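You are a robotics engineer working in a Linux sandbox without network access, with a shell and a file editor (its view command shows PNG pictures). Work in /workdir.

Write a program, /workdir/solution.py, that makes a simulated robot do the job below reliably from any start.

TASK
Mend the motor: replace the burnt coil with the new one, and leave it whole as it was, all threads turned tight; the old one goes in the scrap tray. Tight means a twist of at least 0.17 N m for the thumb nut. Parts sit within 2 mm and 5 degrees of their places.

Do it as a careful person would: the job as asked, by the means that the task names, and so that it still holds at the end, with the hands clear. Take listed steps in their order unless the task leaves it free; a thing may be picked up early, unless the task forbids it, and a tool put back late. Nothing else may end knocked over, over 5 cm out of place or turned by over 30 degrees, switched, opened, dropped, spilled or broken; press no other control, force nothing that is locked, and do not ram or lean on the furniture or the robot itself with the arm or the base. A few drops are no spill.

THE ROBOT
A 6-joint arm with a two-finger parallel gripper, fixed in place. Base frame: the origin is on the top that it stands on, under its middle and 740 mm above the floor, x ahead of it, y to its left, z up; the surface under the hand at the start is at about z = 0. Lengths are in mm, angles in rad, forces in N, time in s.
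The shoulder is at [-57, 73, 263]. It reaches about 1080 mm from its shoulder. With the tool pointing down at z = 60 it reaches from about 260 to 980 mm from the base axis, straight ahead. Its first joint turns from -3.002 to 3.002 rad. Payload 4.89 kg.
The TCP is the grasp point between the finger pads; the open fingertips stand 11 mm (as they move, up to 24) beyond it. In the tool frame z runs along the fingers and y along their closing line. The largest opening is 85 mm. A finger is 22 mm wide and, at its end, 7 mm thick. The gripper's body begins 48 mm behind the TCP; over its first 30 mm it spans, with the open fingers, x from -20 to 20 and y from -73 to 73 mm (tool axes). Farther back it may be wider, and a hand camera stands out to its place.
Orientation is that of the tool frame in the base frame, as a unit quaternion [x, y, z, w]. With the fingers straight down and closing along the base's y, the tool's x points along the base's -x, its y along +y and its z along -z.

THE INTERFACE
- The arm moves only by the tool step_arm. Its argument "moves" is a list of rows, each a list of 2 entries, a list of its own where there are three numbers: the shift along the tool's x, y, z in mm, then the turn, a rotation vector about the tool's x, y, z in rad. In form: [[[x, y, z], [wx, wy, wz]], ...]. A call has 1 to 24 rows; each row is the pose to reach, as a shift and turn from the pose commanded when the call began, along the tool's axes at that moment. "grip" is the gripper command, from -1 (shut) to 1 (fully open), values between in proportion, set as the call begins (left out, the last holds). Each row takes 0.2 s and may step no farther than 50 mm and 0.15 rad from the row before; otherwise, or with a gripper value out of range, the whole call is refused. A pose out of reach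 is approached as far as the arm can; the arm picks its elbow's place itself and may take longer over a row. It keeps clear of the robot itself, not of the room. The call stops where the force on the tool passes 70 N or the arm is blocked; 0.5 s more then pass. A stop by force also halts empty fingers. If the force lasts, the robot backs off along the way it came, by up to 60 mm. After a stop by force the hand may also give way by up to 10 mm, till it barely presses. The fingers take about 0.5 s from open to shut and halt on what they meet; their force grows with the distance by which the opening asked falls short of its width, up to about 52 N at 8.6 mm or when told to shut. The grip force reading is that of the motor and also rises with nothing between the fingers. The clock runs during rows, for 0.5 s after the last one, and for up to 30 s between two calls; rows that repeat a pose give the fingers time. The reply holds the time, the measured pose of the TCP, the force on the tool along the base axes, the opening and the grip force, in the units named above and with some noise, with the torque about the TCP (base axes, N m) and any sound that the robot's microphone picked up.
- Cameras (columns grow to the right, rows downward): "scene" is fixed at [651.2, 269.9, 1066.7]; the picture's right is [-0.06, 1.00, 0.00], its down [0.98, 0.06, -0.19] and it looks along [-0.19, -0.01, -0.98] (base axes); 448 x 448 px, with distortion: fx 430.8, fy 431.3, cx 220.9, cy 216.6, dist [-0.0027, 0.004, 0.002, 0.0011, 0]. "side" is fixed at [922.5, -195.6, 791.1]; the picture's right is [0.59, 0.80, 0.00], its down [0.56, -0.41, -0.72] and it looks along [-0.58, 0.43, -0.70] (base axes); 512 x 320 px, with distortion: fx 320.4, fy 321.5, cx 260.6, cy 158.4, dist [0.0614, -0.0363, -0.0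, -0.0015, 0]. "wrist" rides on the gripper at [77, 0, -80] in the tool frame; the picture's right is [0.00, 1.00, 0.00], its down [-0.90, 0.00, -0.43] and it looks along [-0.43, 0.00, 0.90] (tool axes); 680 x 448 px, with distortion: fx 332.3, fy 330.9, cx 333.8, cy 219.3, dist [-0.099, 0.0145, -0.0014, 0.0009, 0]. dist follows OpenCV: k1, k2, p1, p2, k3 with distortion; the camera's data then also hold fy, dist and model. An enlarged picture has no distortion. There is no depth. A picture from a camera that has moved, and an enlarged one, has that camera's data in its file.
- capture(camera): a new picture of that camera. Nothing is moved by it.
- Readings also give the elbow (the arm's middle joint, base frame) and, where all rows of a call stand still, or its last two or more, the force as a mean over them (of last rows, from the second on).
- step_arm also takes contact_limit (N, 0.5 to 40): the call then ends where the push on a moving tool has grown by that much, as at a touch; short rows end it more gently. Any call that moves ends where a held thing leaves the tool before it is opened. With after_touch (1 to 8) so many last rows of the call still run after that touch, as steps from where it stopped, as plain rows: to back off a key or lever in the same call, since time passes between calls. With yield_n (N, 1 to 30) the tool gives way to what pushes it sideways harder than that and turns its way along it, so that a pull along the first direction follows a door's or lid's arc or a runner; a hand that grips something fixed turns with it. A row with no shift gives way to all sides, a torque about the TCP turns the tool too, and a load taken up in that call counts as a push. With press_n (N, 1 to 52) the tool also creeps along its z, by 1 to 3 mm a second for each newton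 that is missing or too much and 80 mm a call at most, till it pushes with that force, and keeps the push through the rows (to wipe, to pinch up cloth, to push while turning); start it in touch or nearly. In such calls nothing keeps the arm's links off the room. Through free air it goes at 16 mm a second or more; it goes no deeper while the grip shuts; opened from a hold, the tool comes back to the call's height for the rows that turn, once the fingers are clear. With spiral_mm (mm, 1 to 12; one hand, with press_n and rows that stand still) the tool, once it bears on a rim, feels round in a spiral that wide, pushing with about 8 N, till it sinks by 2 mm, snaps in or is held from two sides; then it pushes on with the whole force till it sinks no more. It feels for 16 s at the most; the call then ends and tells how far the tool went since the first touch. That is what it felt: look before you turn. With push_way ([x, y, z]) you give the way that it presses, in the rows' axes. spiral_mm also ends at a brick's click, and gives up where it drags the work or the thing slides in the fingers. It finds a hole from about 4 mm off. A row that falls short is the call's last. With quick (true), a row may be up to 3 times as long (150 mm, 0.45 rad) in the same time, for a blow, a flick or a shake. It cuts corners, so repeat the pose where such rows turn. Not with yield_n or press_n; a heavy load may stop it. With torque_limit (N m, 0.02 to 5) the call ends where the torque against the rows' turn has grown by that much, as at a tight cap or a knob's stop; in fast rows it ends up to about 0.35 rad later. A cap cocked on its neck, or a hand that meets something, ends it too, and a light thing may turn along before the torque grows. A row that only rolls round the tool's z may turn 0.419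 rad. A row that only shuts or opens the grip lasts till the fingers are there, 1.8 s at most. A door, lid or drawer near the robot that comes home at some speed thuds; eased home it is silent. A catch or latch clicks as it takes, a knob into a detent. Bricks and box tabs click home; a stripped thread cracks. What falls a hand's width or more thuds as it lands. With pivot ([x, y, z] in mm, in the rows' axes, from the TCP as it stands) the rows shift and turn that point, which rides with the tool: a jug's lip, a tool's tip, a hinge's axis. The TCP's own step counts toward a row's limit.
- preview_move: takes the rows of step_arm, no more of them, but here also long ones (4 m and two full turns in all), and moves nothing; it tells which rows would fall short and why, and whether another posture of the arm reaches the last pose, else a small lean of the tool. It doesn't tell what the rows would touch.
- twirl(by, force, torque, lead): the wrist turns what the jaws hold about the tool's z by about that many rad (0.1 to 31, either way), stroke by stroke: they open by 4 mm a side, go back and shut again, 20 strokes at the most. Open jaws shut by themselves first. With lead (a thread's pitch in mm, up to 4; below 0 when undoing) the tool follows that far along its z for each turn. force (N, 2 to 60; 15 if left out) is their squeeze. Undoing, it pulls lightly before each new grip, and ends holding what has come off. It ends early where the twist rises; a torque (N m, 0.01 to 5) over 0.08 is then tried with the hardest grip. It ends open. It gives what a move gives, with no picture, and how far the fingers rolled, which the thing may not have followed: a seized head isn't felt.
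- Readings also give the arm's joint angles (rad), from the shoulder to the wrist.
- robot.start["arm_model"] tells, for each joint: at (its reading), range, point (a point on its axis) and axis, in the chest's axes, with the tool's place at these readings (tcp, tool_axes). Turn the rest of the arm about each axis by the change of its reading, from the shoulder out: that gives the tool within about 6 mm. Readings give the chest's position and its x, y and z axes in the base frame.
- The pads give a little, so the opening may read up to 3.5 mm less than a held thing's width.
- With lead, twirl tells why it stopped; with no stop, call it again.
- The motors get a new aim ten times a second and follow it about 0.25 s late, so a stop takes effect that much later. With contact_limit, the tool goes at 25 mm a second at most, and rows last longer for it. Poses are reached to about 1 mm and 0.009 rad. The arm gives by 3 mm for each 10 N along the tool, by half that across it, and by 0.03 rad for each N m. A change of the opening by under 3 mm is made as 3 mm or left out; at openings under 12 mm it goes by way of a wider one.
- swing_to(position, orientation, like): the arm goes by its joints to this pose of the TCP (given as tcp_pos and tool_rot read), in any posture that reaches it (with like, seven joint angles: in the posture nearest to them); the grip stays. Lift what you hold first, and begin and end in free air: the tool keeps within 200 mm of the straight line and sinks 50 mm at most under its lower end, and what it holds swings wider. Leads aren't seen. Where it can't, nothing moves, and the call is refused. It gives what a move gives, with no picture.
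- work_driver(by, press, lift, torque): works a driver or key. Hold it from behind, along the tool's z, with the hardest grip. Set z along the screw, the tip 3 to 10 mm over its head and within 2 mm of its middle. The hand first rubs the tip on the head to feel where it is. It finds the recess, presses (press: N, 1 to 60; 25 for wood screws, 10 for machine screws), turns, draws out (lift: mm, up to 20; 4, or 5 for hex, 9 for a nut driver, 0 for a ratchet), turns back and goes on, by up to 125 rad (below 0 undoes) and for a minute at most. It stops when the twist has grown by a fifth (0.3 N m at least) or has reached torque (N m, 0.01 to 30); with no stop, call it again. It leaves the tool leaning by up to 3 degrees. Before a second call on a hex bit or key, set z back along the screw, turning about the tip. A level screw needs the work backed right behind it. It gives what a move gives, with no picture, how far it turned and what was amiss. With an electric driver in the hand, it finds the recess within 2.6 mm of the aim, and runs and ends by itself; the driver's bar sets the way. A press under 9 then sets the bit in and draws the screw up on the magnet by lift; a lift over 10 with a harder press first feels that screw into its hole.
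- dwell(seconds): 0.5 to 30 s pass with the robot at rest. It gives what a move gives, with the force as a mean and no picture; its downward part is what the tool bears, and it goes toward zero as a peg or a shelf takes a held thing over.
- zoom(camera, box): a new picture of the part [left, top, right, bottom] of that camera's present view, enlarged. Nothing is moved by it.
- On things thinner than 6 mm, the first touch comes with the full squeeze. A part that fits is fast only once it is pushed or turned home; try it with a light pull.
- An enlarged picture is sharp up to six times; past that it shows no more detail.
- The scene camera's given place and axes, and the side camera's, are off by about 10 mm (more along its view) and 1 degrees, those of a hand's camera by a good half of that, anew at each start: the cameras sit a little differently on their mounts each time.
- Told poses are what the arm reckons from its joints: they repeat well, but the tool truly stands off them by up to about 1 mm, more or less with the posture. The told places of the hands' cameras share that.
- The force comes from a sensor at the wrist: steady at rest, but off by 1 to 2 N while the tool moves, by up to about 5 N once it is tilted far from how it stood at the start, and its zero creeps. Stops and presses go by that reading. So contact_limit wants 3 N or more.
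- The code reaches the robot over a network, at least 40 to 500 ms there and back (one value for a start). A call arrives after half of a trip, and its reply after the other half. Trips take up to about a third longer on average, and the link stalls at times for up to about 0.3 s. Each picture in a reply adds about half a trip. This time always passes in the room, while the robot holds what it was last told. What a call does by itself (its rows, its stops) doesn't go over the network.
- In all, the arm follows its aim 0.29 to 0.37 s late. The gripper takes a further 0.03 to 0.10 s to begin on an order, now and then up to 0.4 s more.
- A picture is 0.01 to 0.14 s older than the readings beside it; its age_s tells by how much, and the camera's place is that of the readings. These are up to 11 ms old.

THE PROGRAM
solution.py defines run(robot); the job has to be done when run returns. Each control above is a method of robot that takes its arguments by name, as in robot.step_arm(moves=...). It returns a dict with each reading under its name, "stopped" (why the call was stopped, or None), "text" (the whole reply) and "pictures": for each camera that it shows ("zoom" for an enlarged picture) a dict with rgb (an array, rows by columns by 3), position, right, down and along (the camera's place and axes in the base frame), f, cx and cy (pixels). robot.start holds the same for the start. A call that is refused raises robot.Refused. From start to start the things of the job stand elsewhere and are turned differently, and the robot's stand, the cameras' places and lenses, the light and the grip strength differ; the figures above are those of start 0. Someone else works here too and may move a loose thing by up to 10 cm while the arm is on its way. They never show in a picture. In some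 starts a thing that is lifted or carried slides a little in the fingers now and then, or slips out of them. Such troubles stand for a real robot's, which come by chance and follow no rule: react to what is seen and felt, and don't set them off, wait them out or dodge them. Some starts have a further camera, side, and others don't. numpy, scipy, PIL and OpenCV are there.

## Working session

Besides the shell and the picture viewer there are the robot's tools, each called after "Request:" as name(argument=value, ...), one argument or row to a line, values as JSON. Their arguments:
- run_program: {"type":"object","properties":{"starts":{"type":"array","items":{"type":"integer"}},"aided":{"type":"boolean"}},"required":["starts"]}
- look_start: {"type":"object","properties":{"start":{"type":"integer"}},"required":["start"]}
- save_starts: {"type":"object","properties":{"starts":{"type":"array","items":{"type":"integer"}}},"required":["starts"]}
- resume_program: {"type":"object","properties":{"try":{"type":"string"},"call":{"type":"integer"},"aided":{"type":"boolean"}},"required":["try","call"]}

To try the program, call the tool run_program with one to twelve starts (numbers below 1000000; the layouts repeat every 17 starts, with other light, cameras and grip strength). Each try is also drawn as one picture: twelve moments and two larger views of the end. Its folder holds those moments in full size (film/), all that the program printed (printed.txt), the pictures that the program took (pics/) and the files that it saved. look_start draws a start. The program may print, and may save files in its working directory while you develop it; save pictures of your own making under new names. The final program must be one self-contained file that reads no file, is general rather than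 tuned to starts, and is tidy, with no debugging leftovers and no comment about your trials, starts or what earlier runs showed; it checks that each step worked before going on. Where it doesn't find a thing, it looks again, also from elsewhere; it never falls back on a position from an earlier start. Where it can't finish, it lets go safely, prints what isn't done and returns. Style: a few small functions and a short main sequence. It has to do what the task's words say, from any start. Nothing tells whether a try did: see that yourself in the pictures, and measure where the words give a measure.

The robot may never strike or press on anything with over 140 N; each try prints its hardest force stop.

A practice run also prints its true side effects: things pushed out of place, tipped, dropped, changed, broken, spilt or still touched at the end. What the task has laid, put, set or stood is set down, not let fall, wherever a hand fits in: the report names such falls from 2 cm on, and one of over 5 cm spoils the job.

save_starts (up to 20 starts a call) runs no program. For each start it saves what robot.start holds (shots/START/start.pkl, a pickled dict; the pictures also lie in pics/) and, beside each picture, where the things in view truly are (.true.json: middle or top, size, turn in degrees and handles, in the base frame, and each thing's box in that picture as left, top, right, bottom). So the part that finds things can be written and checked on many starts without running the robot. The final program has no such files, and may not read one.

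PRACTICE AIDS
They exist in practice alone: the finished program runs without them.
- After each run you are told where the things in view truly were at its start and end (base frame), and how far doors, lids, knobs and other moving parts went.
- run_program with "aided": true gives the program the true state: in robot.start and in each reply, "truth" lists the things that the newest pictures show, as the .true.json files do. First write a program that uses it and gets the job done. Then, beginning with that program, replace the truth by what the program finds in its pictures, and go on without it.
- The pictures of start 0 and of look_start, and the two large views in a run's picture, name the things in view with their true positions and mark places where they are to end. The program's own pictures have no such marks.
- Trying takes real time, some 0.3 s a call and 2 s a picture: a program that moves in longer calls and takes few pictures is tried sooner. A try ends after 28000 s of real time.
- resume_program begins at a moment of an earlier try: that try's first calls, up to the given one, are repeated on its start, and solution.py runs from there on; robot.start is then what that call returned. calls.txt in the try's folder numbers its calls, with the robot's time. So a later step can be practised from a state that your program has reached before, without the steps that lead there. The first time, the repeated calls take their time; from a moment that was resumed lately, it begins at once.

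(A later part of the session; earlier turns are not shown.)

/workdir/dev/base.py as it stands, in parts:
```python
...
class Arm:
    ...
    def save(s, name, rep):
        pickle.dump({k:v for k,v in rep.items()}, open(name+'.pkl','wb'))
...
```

```bash
cd /workdir; cat src/c_vision.py src/d_arm.py
```

```text
# ---------------------------------------------------------------- pictures


def fingertip(opening):
    """How far the fingertips stand beyond the TCP."""
    return 57.15 * np.sqrt(1 - (0.636 - (85 - opening) / 114.3) ** 2) - 33.1


def finger_solids(opening):
    inner, tip = opening / 2 - 1, fingertip(opening) + 1
    finger = np.vstack([box((-13, 13), (inner, inner + 12), (tip - 1, tip)), box((-22, 22), (inner, 78), (-49, -48))])
    return [Solid(finger), Solid(finger * [1, -1, 1])]


def camera_pose(picture):
    return Pose(np.array(picture["position"], float),
                np.array([picture["right"], picture["down"], picture["along"]], float).T)


class Shot:
    """A wrist picture, scaled so that the grey table is white.
    Its screens are the things known to block the view, each a pose and its solids."""

    def __init__(self, picture, mount, screens, zoom):
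        self.camera, self.mount = camera_pose(picture), mount
        self.grain = np.sqrt(zoom)   # the pixels that count as one where edges are sought
        self.focal = np.array([picture["f"], picture.get("fy", picture["f"])])
        self.middle = np.array([picture["cx"], picture["cy"]])
        self.dist = np.array(picture.get("dist", [0] * 5), float)
        rgb = picture["rgb"].astype(np.float32)
        high, low = rgb.max(2), rgb.min(2)
        grey = (high - low < 0.25 * high) & (high > 55)
        self.rgb = rgb / (np.median(rgb[grey], 0) if grey.any() else np.float32(128))
        self.depth = self.depth_of(screens)

    def depth_of(self, screens):
        """For every other pixel, how far along the view the nearest screen is."""
        pixels = np.moveaxis(np.mgrid[:self.rgb.shape[1]:2, :self.rgb.shape[0]:2], 0, -1)
        flat = cv2.undistortPoints(((pixels - self.middle) / self.focal).reshape(-1, 1, 2), np.eye(3), self.dist)
        rays = self.lens()(np.c_[flat[:, 0], np.ones(len(flat))]).reshape(*pixels.shape[:2], 3)
        depth = np.full(pixels.shape[:2], np.inf)
        for pose, solids in screens:
            for solid in solids:
                corners = np.maximum(self.project(pose(solid.points)) / 2, 0).astype(int)
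                patch = tuple(map(slice, corners.min(0), corners.max(0) + 2))
                entry = solid.entry(pose.inverse()(self.lens().pos), pose.inverse()(rays[patch]))
                depth[patch] = np.minimum(depth[patch], entry)
        return depth

    def lens(self, change=0.0):
        """The camera's true pose: the told one, corrected by the error of its mount."""
        mount = self.mount + change
        return self.camera @ Pose(mount[:3], turn(mount[3:]))

    def project(self, points, change=0.0):
        seen = self.lens(change).inverse()(points)
        x, y = (np.clip(seen[..., k] / np.maximum(seen[..., 2], 1), -1.6, 1.6) for k in (0, 1))
        k1, k2, p1, p2, k3 = self.dist
        r2 = x * x + y * y
        scale = 1 + r2 * (k1 + r2 * (k2 + r2 * k3)) + 2 * p1 * y + 2 * p2 * x
        return np.stack([x * scale + p2 * r2, y * scale + p1 * r2], -1) * self.focal + self.middle

    def shows(self, points):
        """Which points are inside the picture and not behind a screen."""
        cells = np.rint(self.project(points) / 2).astype(int)
        inner = np.clip(cells, 2, np.array(self.depth.shape) - 3)
        in_front = self.lens().inverse()(points)[..., 2] < self.depth[inner[..., 0], inner[..., 1]] + 3
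        return (cells == inner).all(-1) & in_front

    def colours(self, pixels):
        at = [pixels[..., 1], pixels[..., 0]]
        return np.stack([map_coordinates(self.rgb[..., k], at, order=1, mode="nearest") for k in range(3)], -1)

    def top_view(self, middle, half, step):
        """The level plane through middle: its points, their colours, and which of them are shown."""
        x, y = np.mgrid[-half:half + step / 2:step, -half:half + step / 2:step]
        points = middle + np.stack([x, y, 0 * x], -1)
        return points, self.colours(self.project(points)), self.shows(points)


def outline(solid, part, pose, shot):
    """The points of a solid's outline that stand out from the rest of the part, in the part's frame,
    and their outward normals in the picture."""
    pixels = shot.project(pose(solid.points)).astype(np.float32)
    loop = cv2.convexHull(pixels, clockwise=False, returnPoints=False)[:, 0]
    loop = np.r_[loop, loop[0]]
    sides = np.diff(pixels[loop], axis=0)
    lengths = np.linalg.norm(sides, axis=1) + 1e-6
    ends = np.r_[0, np.cumsum(lengths)]
    at = np.linspace(0, ends[-1], int(np.clip(ends[-1] / 4, 14, 60)), endpoint=False)
    points = np.stack([np.interp(at, ends, solid.points[loop, k]) for k in range(3)], 1)
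    normals = (sides / lengths[:, None])[np.searchsorted(ends, at, "right") - 1] @ [[0, -1], [1, 0]]
    eye, nearest, keep = pose.inverse()(shot.lens().pos), np.full(len(at), np.inf), np.ones(len(at), bool)
    for other in part.solids:
        if other is not solid:
            entry = other.entry(eye, points)
            stands_out = (entry > 1) & (solid.tint is None or other.tint != solid.tint)
            keep, nearest = np.where(entry < nearest, stands_out, keep), np.minimum(nearest, entry)
    return points[keep], normals[keep]


def find_edges(shot, pixels, normals, tint, reach):
    """How far out along each normal the nearest strong edge lies, and how strong it is."""
    along = np.arange(-reach - 1.5, reach + 1.6, 0.5)
    profile = shot.colours(pixels[:, None] + along[:, None] * normals[:, None])
    if tint:
        strength = TINTS[tint](profile[:, :-4]) - TINTS[tint](profile[:, 4:])
    else:
        strength = np.linalg.norm(profile[:, :-4] - profile[:, 4:], axis=2) / 1.7
    along = along[2:-2]
    at = 1 + (strength * np.exp(-0.5 * (along / (reach + 1)) ** 2))[:, 1:-1].argmax(1)
    before, peak, after = (strength[np.arange(len(at)), at + k] for k in (-1, 0, 1))
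    shift = np.clip((after - before) / np.maximum(4 * peak - 2 * before - 2 * after, 1e-6), -1, 1)
    return along[at] + 0.5 * shift, peak


def edge_terms(part, pose, shot, reach):
    """For each outline point: its miss in px, its weight, whether it is shown, whether it has an edge,
    and how it moves with the part's pose and with the camera's mount."""
    found = []
    for solid in part.solids:
        points, normals = outline(solid, part, pose, shot)
        miss, strength = find_edges(shot, shot.project(pose(points)), normals * shot.grain, solid.tint, reach)
        found.append((points, normals, miss, np.full(len(miss), 1.0 if solid.tint else 0.25), strength > 0.08))
    points, normals, miss, weight, strong = map(np.concatenate, zip(*found))
    pixels, steps, shown = shot.project(pose(points)), np.eye(6) * 1e-4, shot.shows(pose(points))
    moved = [shot.project(pose.nudged(s)(points)) for s in steps] + [shot.project(pose(points), s) for s in steps]
    return miss, weight, shown, strong & shown, ((np.array(moved) - pixels) * normals).sum(2).T / 1e-4 / shot.grain


# How far a pose may be expected to change in a fit: x, y, z and the turns about them.
FLAT = np.array([30, 30, 1e-3, 1e-5, 1e-5, 0.5])
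RAISED = np.array([30, 30, 5, 1e-5, 1e-5, 0.5])
FREE = np.array([30, 30, 15, 0.3, 0.3, 0.5])
MOUNT = np.array([5, 5, 10, 0.01, 0.01, 0.01])
# How many pixels far a fit looks for edges, round after round.
NARROW, WIDE = (9, 6, 4, 3, 2, 2), (26, 18, 13, 9, 6, 4, 3, 2, 2)


def fit(part, pose, shots, freedom, reaches=NARROW, calibrate=False):
    """Moves the part's outline onto the edges in the pictures; with calibrate, the camera's mount as well.
    Returns the pose and the share of the outline that lies on edges."""
    spread = np.r_[freedom, MOUNT if calibrate else MOUNT * 1e-5]
    total, score = np.r_[np.zeros(6), shots[0].mount * calibrate], 0.0
    for reach in reaches:
        terms = [edge_terms(part, pose, shot, reach) for shot in shots]
        miss, weight, shown, has_edge, slopes = map(np.concatenate, zip(*terms))
        score = weight[has_edge & (abs(miss) < 1.3)].sum() / max(weight[shown].sum(), 0.7 * weight.sum(), 1)
        change = np.zeros(12)
        for _ in range(4):
            trust = weight * has_edge / (1 + (4 * (miss - slopes @ change) / reach) ** 2)
            change = np.linalg.solve(slopes.T * trust @ slopes + np.diag(spread ** -2.0),
                                     slopes.T * trust @ miss - total / spread ** 2)
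        total += change
        pose = pose.nudged(change[:6])
        shots[0].mount += change[6:] * calibrate
    return pose, score


def likely_places(part, shot, near, half):
    """Places around near where the picture has the part's pattern, best first, each with the pattern's turn."""
    inner, outer, height = part.band
    step = max(1.0, outer / 20, half / 200)
    points, colours, shown = shot.top_view(near + height * UP, half + outer, step)
    x, y = np.mgrid[-int(1.4 * outer / step):int(1.4 * outer / step) + 1,
                    -int(1.4 * outer / step):int(1.4 * outer / step) + 1] * step
    radius = np.hypot(x, y)
    band, around = (inner <= radius) & (radius <= outer), radius <= 1.4 * outer
    if part.lobes:
        kernel = band * np.exp(1j * part.lobes * np.arctan2(-y, -x))
    else:
        kernel = band / band.sum() - around / around.sum()
    amount = TINTS[part.tint](colours)
    answer = fftconvolve((amount - np.median(amount)) * shown, kernel, "same")
    strength = (abs(answer) if part.lobes else answer) * shown
    peaks = np.argwhere((strength == maximum_filter(strength, int(outer / step))) & (strength > 0.2 * strength.max()))
    peaks = sorted(map(tuple, peaks), key=lambda at: -strength[at])[:6]
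    return [(points[at] - height * UP, np.angle(answer[at]) / max(part.lobes, 1)) for at in peaks]


def guesses(part, place, yaw):
    """The ways in which a part whose pattern was seen at place may be resting there."""
    yaws = [yaw] if part.lobes or not part.period else np.arange(9) * np.pi / 9
    for tilt in part.tilts:
        for angle in np.arange(8) * np.pi / 4 if np.sin(tilt) > 0.1 else yaws:
            yield part.resting(turn(angle * UP) @ turn([tilt, 0, 0]), place)


def settle(part, guess, shots, reaches=NARROW):
    """Fits a part that is thought to rest at the guess; a fit at another height scores less."""
    pose, score = fit(part, guess, shots, RAISED, reaches)
    return pose, score - np.clip(0.05 * (abs(part.lowest(pose) - part.lowest(guess)) - 2), 0, 0.15)


def best(found):
    return max(found, key=lambda pair: pair[1])


def sightings(part, shots, near, half, count=6):
    """The poses around near at which the pictures may show the part, with their scores, best first."""
    reaches = WIDE if part.size > 80 else NARROW
    found = [best(settle(part, guess, shots, reaches) for guess in guesses(part, place, yaw))
             for place, yaw in likely_places(part, shots[-1], near, half)[:count]]
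    return sorted(found, key=lambda pair: -pair[1])


class TableMap:
    """Where a picture shows bare table."""

    def __init__(self, shot, middle):
        points, colours, shown = shot.top_view(level(middle), 330, 5)
        colours = cv2.blur(colours, (3, 3))
        light = colours.mean(2)
        bare = shown & (np.ptp(colours, axis=2) < 0.16 * light) & (light > 0.5) & (light < 1.55)
        bare[[0, -1]] = bare[:, [0, -1]] = False
        self.points, self.bare = points.reshape(-1, 3), bare.ravel()
        self.clear(middle, 0)

    def clear(self, place, radius):
        """Notes that the table is now bare around this place."""
        self.bare |= apart(self.points.T, place) < radius
        self.clutter = cKDTree(self.points[~self.bare, :2])

    def room(self, points):
        """How far each point is from anything that isn't bare table."""
        return self.clutter.query(points[:, :2])[0]


# ---------------------------------------------------------------- the arm

STILL = (ZERO, ZERO)
WRIST_END = 2.8   # how far the last joint is turned either way
CLEAR = 185.0     # at this height the empty hand passes over the whole motor,
HIGH = 285.0      # and at this one over everything on the table
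APPROACH = 45.0   # the last stretch to a part, along the tool
GIVE = 0.3        # mm by which the arm gives along the tool for each newton


class Mishap(Exception):
    """Something went wrong that another attempt may put right."""


class Arm:
    def __init__(self, robot):
        self.robot = robot
        self.mount = np.zeros(6)   # the error of the wrist camera's told pose
        self.load = None           # the part in the fingers
        self.hold = None           # and its pose in the tool's frame
        self.read(robot.start)
        self.aim = self.pose
        self.picture = robot.start["pictures"]["wrist"]
        self.camera = self.pose.inverse() @ camera_pose(self.picture)

    def read(self, reply):
        self.reply = reply
        self.pose = Pose(np.array(reply["tcp_pos"], float), Rotation.from_quat(reply["tool_rot"]).as_matrix())
        self.width, self.wrist = reply["width"], reply["joint angles"][-1]
        self.yaw, self.pitch, _ = tool_angles(self.pose.rot, reply["joint angles"][0] - self.wrist)

    def step(self, rows, opening=None, **options):
        """One call. Keeps track of the commanded pose and of the load; tells whether it ended early."""
        if opening is not None:
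            options["grip"] = float(np.clip(opening / 42.5 - 1, -1, 1))
        self.read(self.robot.step_arm(moves=np.array(rows, float).tolist(), **options))
        aim = self.aim @ Pose(rows[-1][0], turn(rows[-1][1]))
        error = np.r_[self.pose.pos - aim.pos, rotvec(self.pose.rot @ aim.rot.T)]
        stopped = bool(self.reply["stopped"]) or np.linalg.norm(error[:3]) > 8 or np.linalg.norm(error[3:5]) > 0.1
        self.aim = self.pose if stopped else aim.nudged(0.15 * error)
        if "press_n" in options:
            self.aim = self.pose.nudged(np.r_[0, 0, -GIVE * max(0.0, self.reply["ft_force"][2]), ZERO])
        if self.load and (self.width < self.load.grip.width - 6 or "left the tool" in str(self.reply["stopped"])):
            part, self.load = self.load, None
            part.pose = upright(level(self.pose.pos), (self.pose @ self.hold).yaw)
            raise Mishap(f"the {part.name} slipped out of the fingers")
        return stopped

    def row_to(self, pos, *angles):
        row = self.aim.inverse() @ Pose(pos, tool_axes(*angles))
        return row.pos, rotvec(row.rot)

    def move(self, pos, yaw=None, pitch=0.0, stride=40.0, **options):
        """A straight move. With a contact_limit it tells whether it touched; without, it has to arrive."""
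        here = np.r_[self.aim.pos, tool_angles(self.aim.rot, self.yaw)]
        goal = np.r_[pos, self.yaw if yaw is None else yaw, pitch, 0.0]
        count = int(max(np.linalg.norm((goal - here)[:3]) / stride, np.linalg.norm((goal - here)[3:]) / 0.13)) + 1
        way = [*np.linspace(here, goal, count + 1)[1:], goal]
        for stretch in np.array_split(way, len(way) // 23 + 1):
            if self.step([self.row_to(p[:3], *p[3:]) for p in stretch], **options):
                if "contact_limit" not in options:
                    raise Mishap("the arm was stopped on its way")
                return True
        return False

    def rise(self, height, **options):
        """Straight up to this height, if the tool is below it."""
        if self.aim.pos[2] < height - 1:
            return self.move(level(self.aim.pos, height), self.yaw, self.pitch, **options)

    def travel(self, pos, yaw, pitch=0.0, over=CLEAR, **options):
        """Up to the height over, across, and down to pos."""
        if apart(pos, self.aim.pos) > 10 or abs(yaw - self.yaw) + abs(pitch - self.pitch) > 0.1:
            self.rise(over)
            self.move(level(pos, max(over, pos[2])), yaw, pitch, **options)
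        if np.linalg.norm(pos - self.aim.pos) > 0.5:
            self.move(pos, yaw, pitch, **options)

    def roll(self, angle, screw=False, stride=0.4, **options):
        """Turns about the tool's axis, clockwise as seen from above; with screw it follows the thread."""
        sink = PITCH / (2 * np.pi) * screw
        turns = np.linspace(0, angle, int(abs(angle) / stride) + 2)[1:]
        return any(self.step([(a * sink * UP, a * UP) for a in stretch - (stretch[0] - turns[0])], **options)
                   for stretch in np.array_split(turns, len(turns) // 25 + 1))

    def jaws(self, opening):
        self.step([STILL], opening=opening)

    def shut(self, part, grip=None):
        self.jaws(0)
        if abs(self.width - (grip or part.grip).width) > 4:
            raise Mishap(f"the fingers missed the {part.name}")

    def twirl(self, **options):
        self.read(self.robot.twirl(**options))
        self.aim = self.pose
        return self.reply

    def let_go(self):
        if self.load:
            self.load.pose, self.load = self.pose @ self.hold, None
        self.jaws(self.width + 18)

    def reaches(self, pos, yaw, pitch):
        """Whether the tool can come down to this pose along its axis, and go straight up from it."""
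        back = pos - APPROACH * tool_axes(yaw, pitch)[:, 2]
        rows = [self.row_to(level(back, CLEAR), (self.yaw + yaw) / 2, 0.0)]
        rows += [self.row_to(point, yaw, pitch) for point in (level(back, CLEAR), back, pos, level(pos, CLEAR))]
        return "fall short" not in self.robot.preview_move(moves=np.array(rows).tolist())["text"]

    def look(self, screens=(), at=None, zoom=1.0):
        """A wrist picture; with zoom, one enlarged about the point at."""
        if zoom > 1:
            seen, size = (self.pose @ self.camera).inverse()(at), np.array(self.picture["rgb"].shape[1::-1])
            middle = seen[:2] / seen[2] * self.picture["f"] + [self.picture["cx"], self.picture["cy"]]
            corner = np.clip(middle - size / zoom / 2, 0, size - size / zoom)
            frame = np.r_[corner, corner + size / zoom].astype(int).tolist()
            picture = self.robot.zoom(camera="wrist", box=frame)["pictures"]["zoom"]
        else:
            picture = self.robot.capture(camera="wrist")["pictures"]["wrist"]
        return Shot(picture, self.mount, [(self.pose, finger_solids(self.width)), *screens], zoom)

    def hover(self, place, height, yaw=0.0):
        """Takes the open hand to over place, or as near to that as the arm goes with ease."""
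        reach = np.clip(apart(place, ZERO), 320 + height / 5, 960 - height / 2.5)
        yaw = np.clip(yaw, bearing(place) - 2.3, bearing(place) + 2.3)
        self.travel(reach * heading(bearing(place)) + height * UP, yaw, over=min(height, HIGH), opening=85)
```

```bash
cd /workdir; cat src/e_hands.py; cat mk.sh; ls dev
```

```text
# ---------------------------------------------------------------- finding, taking and setting down

# Places from which the wrist camera sees the table: x, y, height, yaw.
LOOKOUTS = [(500, 120, 400, np.pi / 2), (500, -100, 400, np.pi / 2), (700, 150, 340, 0.0),
            (460, 100, 380, 0.0), (500, 0, 400, -np.pi / 2), (450, 300, 400, np.pi / 2)]
PITCH_RANGE = (-0.55, 1.0)   # the camera limits it one way, the gripper's body the other
STEEPEST = 1.3               # the most that the tool is pitched to stand a part up
PLAY = 8.0                   # by how much the fingers open wider than the part that they go round
SURE = 0.6                   # the score from which a fit is trusted


def hand_points(opening):
    """Points over the fingers, the gripper's body and the camera, in the tool's frame."""
    tip, inner = fingertip(opening), opening / 2
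    fingers = [(x, side * y, z) for x in (-11, 0, 11) for side in (-1, 1)
               for z, outer in ((tip, 7), (tip - 10, 9), (tip - 20, 12), (tip - 35, 24), (-48, 31), (-75, 31))
               for y in (inner, inner + outer / 2, inner + outer)]
    palm = [(x, y, -48) for x in (-20, 0, 20) for y in np.arange(-40, 41, 10)]
    camera = [(x, y, z) for x in (50, 65, 80, 95) for y in (-24, -8, 8, 24) for z in (-66, -100)]
    body = [radius * heading(a) + z * UP for a in np.arange(12) * np.pi / 6
            for radius, z in ((40, -80), (42, -120), (45, -160))]
    return np.array(fingers + palm + camera + body, float)


def wrist_points(tool):
    """The middles of the wrist's joints, each of which takes up some 65 mm all round."""
    last = tool(-242 * UP)
    across = heading(bearing(last) - np.arcsin(94 / max(apart(last, ZERO), 94)) + np.pi / 2)
    link = np.cross(across, tool.axis)
    middle = last + 100 * link / np.linalg.norm(link)
    return np.array([last, middle, middle - 127 * across])


def table_gap(tool, opening):
    """How near hand and wrist come to the table; the fingertips may go low."""
    hand = hand_points(opening)
    return min(tool(hand[hand[:, 2] < -20])[:, 2].min(), wrist_points(tool)[:, 2].min() - 100)


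class Bench:
    """What is known of the things on the table, and the skills that need it."""

    def __init__(self, robot):
        self.arm = Arm(robot)
        self.propeller, self.cover, self.nuts = propeller(), cover(), [thumb_nut(), thumb_nut()]
        self.old_coil, self.new_coil, self.tray = burnt_coil(), new_coil(), scrap_tray()
        self.parts = [self.propeller, self.cover, *self.nuts, self.old_coil, self.new_coil, self.tray]
        self.motor, self.fixtures = None, motor_solids() + backdrop_solids()
        self.table = None    # the latest map of the bare table
        self.blocked = []    # grasps at which the hand met something unseen

    def things(self, but):
        """The motor and the parts whose place is known, each as its pose and its solids."""
        known = [(p.pose, p.solids) for p in self.parts if p.pose and p not in (but, self.tray)]
        return known + [(self.motor, self.fixtures)] if self.motor else []

    # -- finding

    def view(self, part, place, height, yaw=0.0, **framing):
        """A picture from over place, or from as near to it as keeps the arm off the walls."""
        rear, left = self.motor.pos[:2] + (-130, 170) if self.motor else (0, 300)
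        self.arm.hover((max(place[0], rear), min(place[1], left)), height, yaw)
        return self.arm.look(self.things(but=part), **framing)

    def wide_views(self, part):
        """Pictures in which to seek a part, each with the middle and reach of the search."""
        if part.pose:
            for yaw in (0.0, np.pi / 2, -np.pi / 2):
                yield self.view(part, part.pose.pos, 340, yaw), level(self.arm.pose.pos), 300
        for x, y, height, yaw in LOOKOUTS:
            yield self.view(part, (x, y), height, yaw), level((x, y)) + 50 * heading(yaw), 420

    def floor(self, part, place):
        """The height of what would bear the part at this place."""
        if part.home and apart(place, part.home.pos) < 5:
            return part.home.pos[2]
        for under, half, height in ((self.motor, (75, 50), BASE_TOP), (self.tray.pose, (72, 57), TRAY_FLOOR)):
            if under and part is not self.tray and all(abs(under.inverse()(place)[:2]) < half):
                return height
        return 0.0

    def is_twin(self, part, pose):
        """Whether this is where the part's twin is."""
        return any(other is not part and other.name == part.name and other.pose
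                   and apart(other.pose(8 * UP), pose(8 * UP)) < 15 for other in self.parts)

    def identify(self, part, guess, shots):
        """The part's pose, if these pictures show it at about the guess."""
        middle = part.middle(guess)
        found = [settle(part, guess, shots, WIDE)]
        if found[0][1] < 0.85:
            for height in {self.floor(part, middle), 10 * round(max(0.0, part.lowest(guess)) / 10)}:
                found += sightings(part, shots, level(middle, height), 25, count=2)
        for pose, score in sorted(found, key=lambda pair: -pair[1])[:3]:
            leaning, better = fit(part, pose, shots, FREE)
            pose, score = (leaning, better) if better > score + 0.2 else (pose, score)
            above = part.lowest(pose) - self.floor(part, part.middle(pose))
            is_new = part is self.old_coil and fit(self.new_coil, pose, shots, RAISED)[1] > SURE
            if score > SURE and above > -5 and not is_new and not self.is_twin(part, pose):
                return fit(part, pose.nudged(np.r_[-above * UP, ZERO]), shots, FLAT, (3, 2))[0] if above < 3 else pose

    def examine(self, part, guess, yaw=0.0):
        """The part's pose from two enlarged pictures, if it is at about the guess."""
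        middle = part.middle(guess)
        shots = [self.view(part, middle + side * heading(yaw + np.pi / 2), HIGH + max(0.0, middle[2] - 20) / 2, yaw,
                           at=middle, zoom=130 / (part.size + 30)) for side in (90, -70)]
        return self.identify(part, guess, shots)

    def leads(self, part):
        """Poses worth a close look, each with the yaw from which it was seen."""
        if part.pose:
            yield part.pose, 0.0
        for shot, middle, half in self.wide_views(part):
            found = sightings(part, [shot], middle, half)
            if part.home and part.pose:
                for height in (BASE_TOP, part.home.pos[2]):
                    found += sightings(part, [shot], level(self.motor.pos, height), 70, count=3)
            found = [pair for pair in found if pair[1] > SURE - 0.1 and not self.is_twin(part, pair[0])]
            yield from [(pose, self.arm.yaw) for pose, _ in sorted(found, key=lambda pair: -pair[1])[:2]]

    def find(self, part):
        for guess, yaw in self.leads(part):
            pose = self.examine(part, guess, yaw)
            if pose:
                part.pose = part.as_before(pose)
                return part.pose
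        raise Mishap(f"the {part.name} was not found")

    # -- room

    def clearance(self, tool, opening, but):
        """How near hand and wrist come to the table, the motor or a part other than but."""
        hand, joints = tool(hand_points(opening)), wrist_points(tool)
        gaps = [table_gap(tool, opening)]
        for pose, solids in self.things(but):
            gaps += [min(solid.gap(pose.inverse()(hand)), solid.gap(pose.inverse()(joints)) - 65) for solid in solids]
        return min(gaps)

    def over_clutter(self, tool, opening):
        """Whether the back of the hand hangs low over anything but bare table."""
        hand = tool(hand_points(opening))
        low = hand[(hand[:, 2] < 55) & (apart(hand.T, tool.pos) > 40)]
        return bool((self.table.room(low) < 10).any())

    def map_table(self):
        side = self.motor.pos + [30, -150, 0]
        self.arm.hover(side, 340)
        self.table = TableMap(self.arm.look(), side + [100, 0, 0])

    def free_spots(self, part):
        """Places to stand a part on, best first: near the motor, in easy reach and with room all round."""
        points = self.table.points
        room, to_motor, to_base = self.table.room(points), apart(points.T, self.motor.pos), apart(points.T, ZERO)
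        for other in self.parts:
            if other.pose and other is not part:
                room = np.minimum(room, apart(points.T, other.pose.pos) - other.size)
        usable = (room > min(part.size, 35) + 15) & (to_motor > 130) & (to_base > 330)
        for point, _ in self.blocked:
            usable &= apart(points.T, point) > 40
        cost = to_motor - 2 * np.minimum(room - part.size, 45) + 20 * np.maximum(part.size + 15 - room, 0)
        cost += 3 * np.maximum(points[:, 1] - self.motor.pos[1], 0) + 20 * np.maximum(385 - to_base, 0)
        return points[usable][np.argsort(cost[usable])][::7][:150]

    # -- taking

    def grasps(self, part, pose, grip):
        """Ways to take a part across its waist, as (cost, TCP, yaw, pitch).
        One that lies askew is taken so that pitching the tool will bring it as near to standing as can be."""
        if np.sin(pose.tilt) > 0.1:
            yaws = bearing(pose.axis) + np.pi * np.arange(-1, 2)
        elif part is self.cover:
            yaws = wrap(pose.yaw, np.pi) + np.pi * np.arange(-1, 2)
        else:
            yaws = np.arange(-9, 10) * np.pi / 12
        for yaw in (y for y in yaws if abs(y) < 2.4):
            lean = np.arctan2(pose.axis @ heading(yaw), pose.axis[2])
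            for pitch in [np.clip(lean, *PITCH_RANGE), *np.linspace(*PITCH_RANGE, 12)]:
                slant = wrap(lean - pitch)
                left = abs(slant + np.clip(-slant, *PITCH_RANGE))
                pos = pose(grip.waist * UP) - grip.depth * tool_axes(yaw, pitch)[:, 2]
                tips = pos[2] - fingertip(grip.width) * np.cos(pitch) - 11 * abs(np.sin(pitch))
                if left <= max(0.0, pose.tilt - 0.5):
                    cost = 40 * (abs(slant) > 0.03) + 20 * abs(pitch) + 100 * left + 2 * abs(yaw)
                    yield cost, pos + max(0.0, part.lowest(pose) + 1.5 - tips) * UP, yaw, pitch

    def best_grasp(self, part, pose, grip):
        ranked = []
        for cost, pos, yaw, pitch in self.grasps(part, pose, grip):
            tool = Pose(pos, tool_axes(yaw, pitch))
            hand = (pose.inverse() @ tool)(hand_points(grip.width + PLAY))
            gap = self.clearance(tool, grip.width + PLAY, but=part)
            cost += 8 * max(0.0, 8 - gap) + 200 * (gap < -1) + 0.3 * max(0.0, tool(-242 * UP)[1] - self.motor.pos[1])
            cost += 30 * self.over_clutter(tool, grip.width + PLAY)
            cost += sum(100 * (apart(pos, p) < 20 and abs(wrap(yaw - y, np.pi)) < 0.5) for p, y in self.blocked)
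            if gap > -8 and min(solid.gap(hand) for solid in part.solids) > 0:
                ranked.append((cost, pos, yaw, pitch))
        for _, pos, yaw, pitch in sorted(ranked, key=lambda grasp: grasp[0])[:60]:
            if self.arm.reaches(pos, yaw, pitch):
                return pos, yaw, pitch
        raise Mishap(f"the {part.name} is out of reach")

    def descend(self, part, pos, yaw, pitch=0.0):
        """Brings the fingers, opened just wide enough, down round a part; tells by how much they stopped short."""
        arm = self.arm
        if not arm.move(pos, yaw, pitch, stride=3, contact_limit=5):
            return ZERO
        if np.linalg.norm(arm.pose.pos - pos) > 4.5:
            self.blocked.append((pos, yaw))
            raise Mishap(f"the hand met something on its way to the {part.name}")
        arm.move(arm.pose.pos + 2 * UP, yaw, pitch)
        return arm.aim.pos - pos

    def close_on(self, part, pose, grip):
        """Shuts the fingers on a part that has this pose, and notes how it sits once they have squared it up."""
        arm = self.arm
        arm.shut(part, grip)
        seen = arm.pose.inverse() @ pose
        rot = turn(np.cross(seen.axis, seen.axis * [1, 0, 1])) @ seen.rot
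        arm.load, arm.hold = part, Pose(seen(grip.waist * UP) * [1, 0, 1] - grip.waist * rot[:, 2], rot)

    def pick_up(self, part, pose):
        """Takes a loose part that has this pose and lifts it a little."""
        arm, grip = self.arm, part.grip if pose.tilt < 0.8 else part.belly
        pos, yaw, pitch = self.best_grasp(part, pose, grip)
        arm.travel(pos - APPROACH * tool_axes(yaw, pitch)[:, 2], yaw, pitch, opening=grip.width + PLAY)
        seen, score = fit(part, pose, [arm.look(self.things(but=part))], FLAT, WIDE[2:])
        shift = seen(grip.waist * UP) - pose(grip.waist * UP)
        if score < SURE - 0.15 or np.linalg.norm(shift) > 5:
            raise Mishap(f"the {part.name} is not where it was")
        short = self.descend(part, pos + shift, yaw, pitch)
        self.close_on(part, seen.nudged(np.r_[short[2] * UP, ZERO]), grip)
        arm.rise(pos[2] + 12, stride=5)
        if part.lowest(pose) < 2:
            self.table.clear(part.middle(pose), part.size + 15)

    @property
    def slant(self):
        """The angle between the held part's axis and the tool's, about the closing line."""
        axis = self.arm.hold.axis
        return np.arctan2(-axis[0], -axis[2])

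    # -- setting down

    def tool_for(self, foot, yaw, pitch):
        """The TCP that puts the held part's foot at this place."""
        return foot - tool_axes(yaw, pitch) @ self.arm.hold.pos

    def height_for(self, lowest, pitch):
        """The TCP's height that puts the lowest point of the held part at this height."""
        return lowest - (self.arm.hold(self.arm.load.corners) @ tool_axes(0, pitch).T)[:, 2].min()

    def carry(self, place, yaw, pitch=0.0):
        """Takes the held part to over place: low over the table, and high only where the way leads past the motor."""
        arm, last = self.arm, 0
        way = np.linspace(arm.aim.pos, self.tool_for(place, yaw, pitch), 30)
        near = [apart(point, self.motor.pos) < arm.load.size + 90 for point in way]
        pitches = np.linspace(min(arm.pitch, pitch, 0.0), max(arm.pitch, pitch, 0.0), 7)
        for stop in [k for k in range(3, 26) if not near[k] and (near[k - 1] or near[k + 1])] + [29]:
            lowest = SHAFT_TOP + 12 if any(near[last:stop + 1]) else 50
            height, last = max(self.height_for(lowest, p) for p in pitches), stop
            if abs(arm.pitch) > 0.1:
                arm.travel(level(arm.aim.pos, height), arm.yaw, over=height)
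            arm.travel(level(way[stop], height), yaw, over=height)
        arm.travel(arm.aim.pos, yaw, pitch, over=0)

    def set_down(self, place, yaw, pitch):
        """Lowers the held part from over place till it rests there, and draws the open fingers back.
        A part that still leans sinks onto its foot as they go."""
        arm, part = self.arm, self.arm.load
        pos = level(self.tool_for(place, yaw, pitch), self.height_for(place[2], pitch))
        if arm.aim.pos[2] > pos[2] + 60:
            arm.move(pos + 55 * UP, yaw, pitch)
        if not arm.move(pos + 10 * UP, yaw, pitch, stride=5, contact_limit=6):
            arm.move(pos - 11 * UP, yaw, pitch, stride=1, contact_limit=4)
        if arm.pose.pos[2] > pos[2] + 12:
            self.blocked.append((pos, yaw))
            raise Mishap(f"something is in the way of the {part.name}")
        arm.let_go()
        arm.move(arm.aim.pos - self.retreat(part, pitch) * arm.aim.axis, yaw, pitch, stride=10)

    @staticmethod
    def retreat(part, pitch):
        return APPROACH + (1.3 * part.size if pitch > 0.5 else 0.0)

    def has_room(self, spot, yaw, pitch):
        """Whether the held part fits on this spot, and the hand can set it down there and draw back."""
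        arm, part, opening = self.arm, self.arm.load, min(85, self.arm.width + 18)
        tool = Pose(level(self.tool_for(spot, yaw, pitch), self.height_for(0, pitch)), tool_axes(yaw, pitch))
        corners = (tool @ arm.hold)(part.corners)
        if table_gap(tool, opening) < 9 or self.table.room(corners).min() < 10 or self.over_clutter(tool, opening):
            return False
        gaps = [solid.gap(pose.inverse()(corners)) for pose, solids in self.things(but=part) for solid in solids]
        gaps += [self.clearance(tool @ upright(-back * UP), opening, part) for back in (0, self.retreat(part, pitch))]
        return min(gaps) > 9 and arm.reaches(tool.pos, yaw, pitch)

    def park(self):
        """Sets the held part down on a free spot, as upright as the tool can turn it."""
        part, upmost = self.arm.load, np.clip(-self.slant, PITCH_RANGE[0], STEEPEST)
        pitches = np.linspace(upmost, 0.0, int(abs(upmost) / 0.05) + 1)
        for pitch, spot, yaw in product(pitches, self.free_spots(part), (0.0, -0.8, 0.8, -1.57, 1.57)):
            if self.has_room(spot, yaw, pitch):
                self.carry(spot, yaw, pitch)
                return self.set_down(spot, yaw, pitch)
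        raise Mishap(f"there is no free spot for the {part.name}")


#!/bin/bash
cd /workdir; python3 -c "
import glob
open('solution.py','w').write('\n\n\n'.join(open(f).read().strip('\n') for f in sorted(glob.glob('src/[a-f]_*.py')))+'\n')"
[ "$1" = final ] || cat src/z_dev.py $1 >> solution.py
python3 -c "import runpy,os; os.chdir('/tmp'); runpy.run_path('/workdir/solution.py')"; wc -l solution.py; md5sum solution.py; date
arm.py
base.py
cal.pkl
cal.py
curves.py
data.py
drill.py
drops.py
dsum.sh
ed.py
ex1.py
ex10.py
ex11.py
ex12.py
ex13.py
ex14.py
ex15.py
ex2.py
ex3.py
ex4.py
ex5.py
ex6.py
ex7.py
ex8.py
ex9.py
flip.py
geo.py
mkres.py
mont.py
peek.py
probe2.py
rbase.py
rep.py
res.py
side.py
sum.sh
t1.py
t2.py
t3.py
table52.py
table62.py
vis0.py
x1.py
x10.py
x11.py
x12.py
x13.py
x14.py
x15.py
x16.py
x17.py
x18.py
x2.py
x3.py
x4.py
x5.py
x6.py
x7.py
x8.py
x8_base.py
x9.py
x9_base.py
```

```bash
cd /workdir; python3 -c "
from PIL import Image, ImageDraw
import glob
fs=['289_wrist','299_wrist','301_zoom','303_zoom','308_wrist','326_zoom','328_zoom','332_wrist','401_wrist','790_wrist','818_zoom','821_zoom']
ims=[Image.open(f'runs/065_start1035/pics/{f}.png').convert('RGB') for f in fs]
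W=500
ims=[i.resize((W,int(i.size[1]*W/i.size[0]))) for i in ims]
H=max(i.size[1] for i in ims)
m=Image.new('RGB',(3*W,4*H))
for k,i in enumerate(ims):
    ImageDraw.Draw(i).text((5,5),fs[k],fill='yellow'); m.paste(i,((k%3)*W,(k//3)*H))
m.save('/tmp/m1035.png')
"; sed -n 255,335p runs/065_start1035/calls.txt | tr '\n' ';'
```

```text
255 511.6 s step_arm;256 513.7 s step_arm;257 513.8 s capture;258 516.4 s step_arm;259 516.6 s zoom;260 518.8 s step_arm;261 519.0 s zoom;262 521.2 s preview_move;263 526.0 s step_arm;264 527.6 s step_arm;265 527.8 s capture;266 532.1 s step_arm;267 533.3 s step_arm;268 534.9 s step_arm;269 536.1 s preview_move;270 537.5 s step_arm;271 539.1 s step_arm;272 543.9 s step_arm;273 546.8 s step_arm;274 548.0 s step_arm;275 550.8 s step_arm;276 554.0 s step_arm;277 555.3 s step_arm;278 556.5 s step_arm;279 559.0 s step_arm;280 561.2 s step_arm;281 564.0 s step_arm;282 564.2 s zoom;283 566.2 s step_arm;284 566.4 s zoom;285 567.9 s preview_move;286 569.7 s step_arm;287 571.4 s step_arm;288 571.6 s capture;289 575.8 s step_arm;290 577.0 s step_arm;291 578.6 s step_arm;292 579.8 s preview_move;293 581.0 s step_arm;294 582.6 s step_arm;295 583.9 s step_arm;296 586.7 s step_arm;297 587.9 s step_arm;298 590.7 s step_arm;299 594.0 s step_arm;300 595.2 s step_arm;301 597.6 s step_arm;302 600.0 s step_arm;303 602.9 s step_arm;304 603.0 s zoom;305 605.0 s step_arm;306 605.2 s zoom;307 607.4 s preview_move;308 609.2 s step_arm;309 610.9 s step_arm;310 611.0 s capture;311 615.4 s step_arm;312 616.6 s step_arm;313 618.3 s step_arm;314 619.5 s step_arm;315 621.7 s step_arm;316 623.3 s step_arm;317 625.1 s step_arm;318 626.4 s step_arm;319 629.5 s step_arm;320 631.7 s step_arm;321 633.4 s step_arm;322 634.6 s step_arm;323 635.6 s step_arm;324 639.4 s step_arm;325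 640.6 s step_arm;326 644.3 s step_arm;327 646.0 s step_arm;328 647.2 s step_arm;329 648.8 s step_arm;330 652.4 s step_arm;331 653.6 s step_arm;332 657.9 s step_arm;333 659.1 s step_arm;334 662.5 s step_arm;335 663.8 s step_arm;
```

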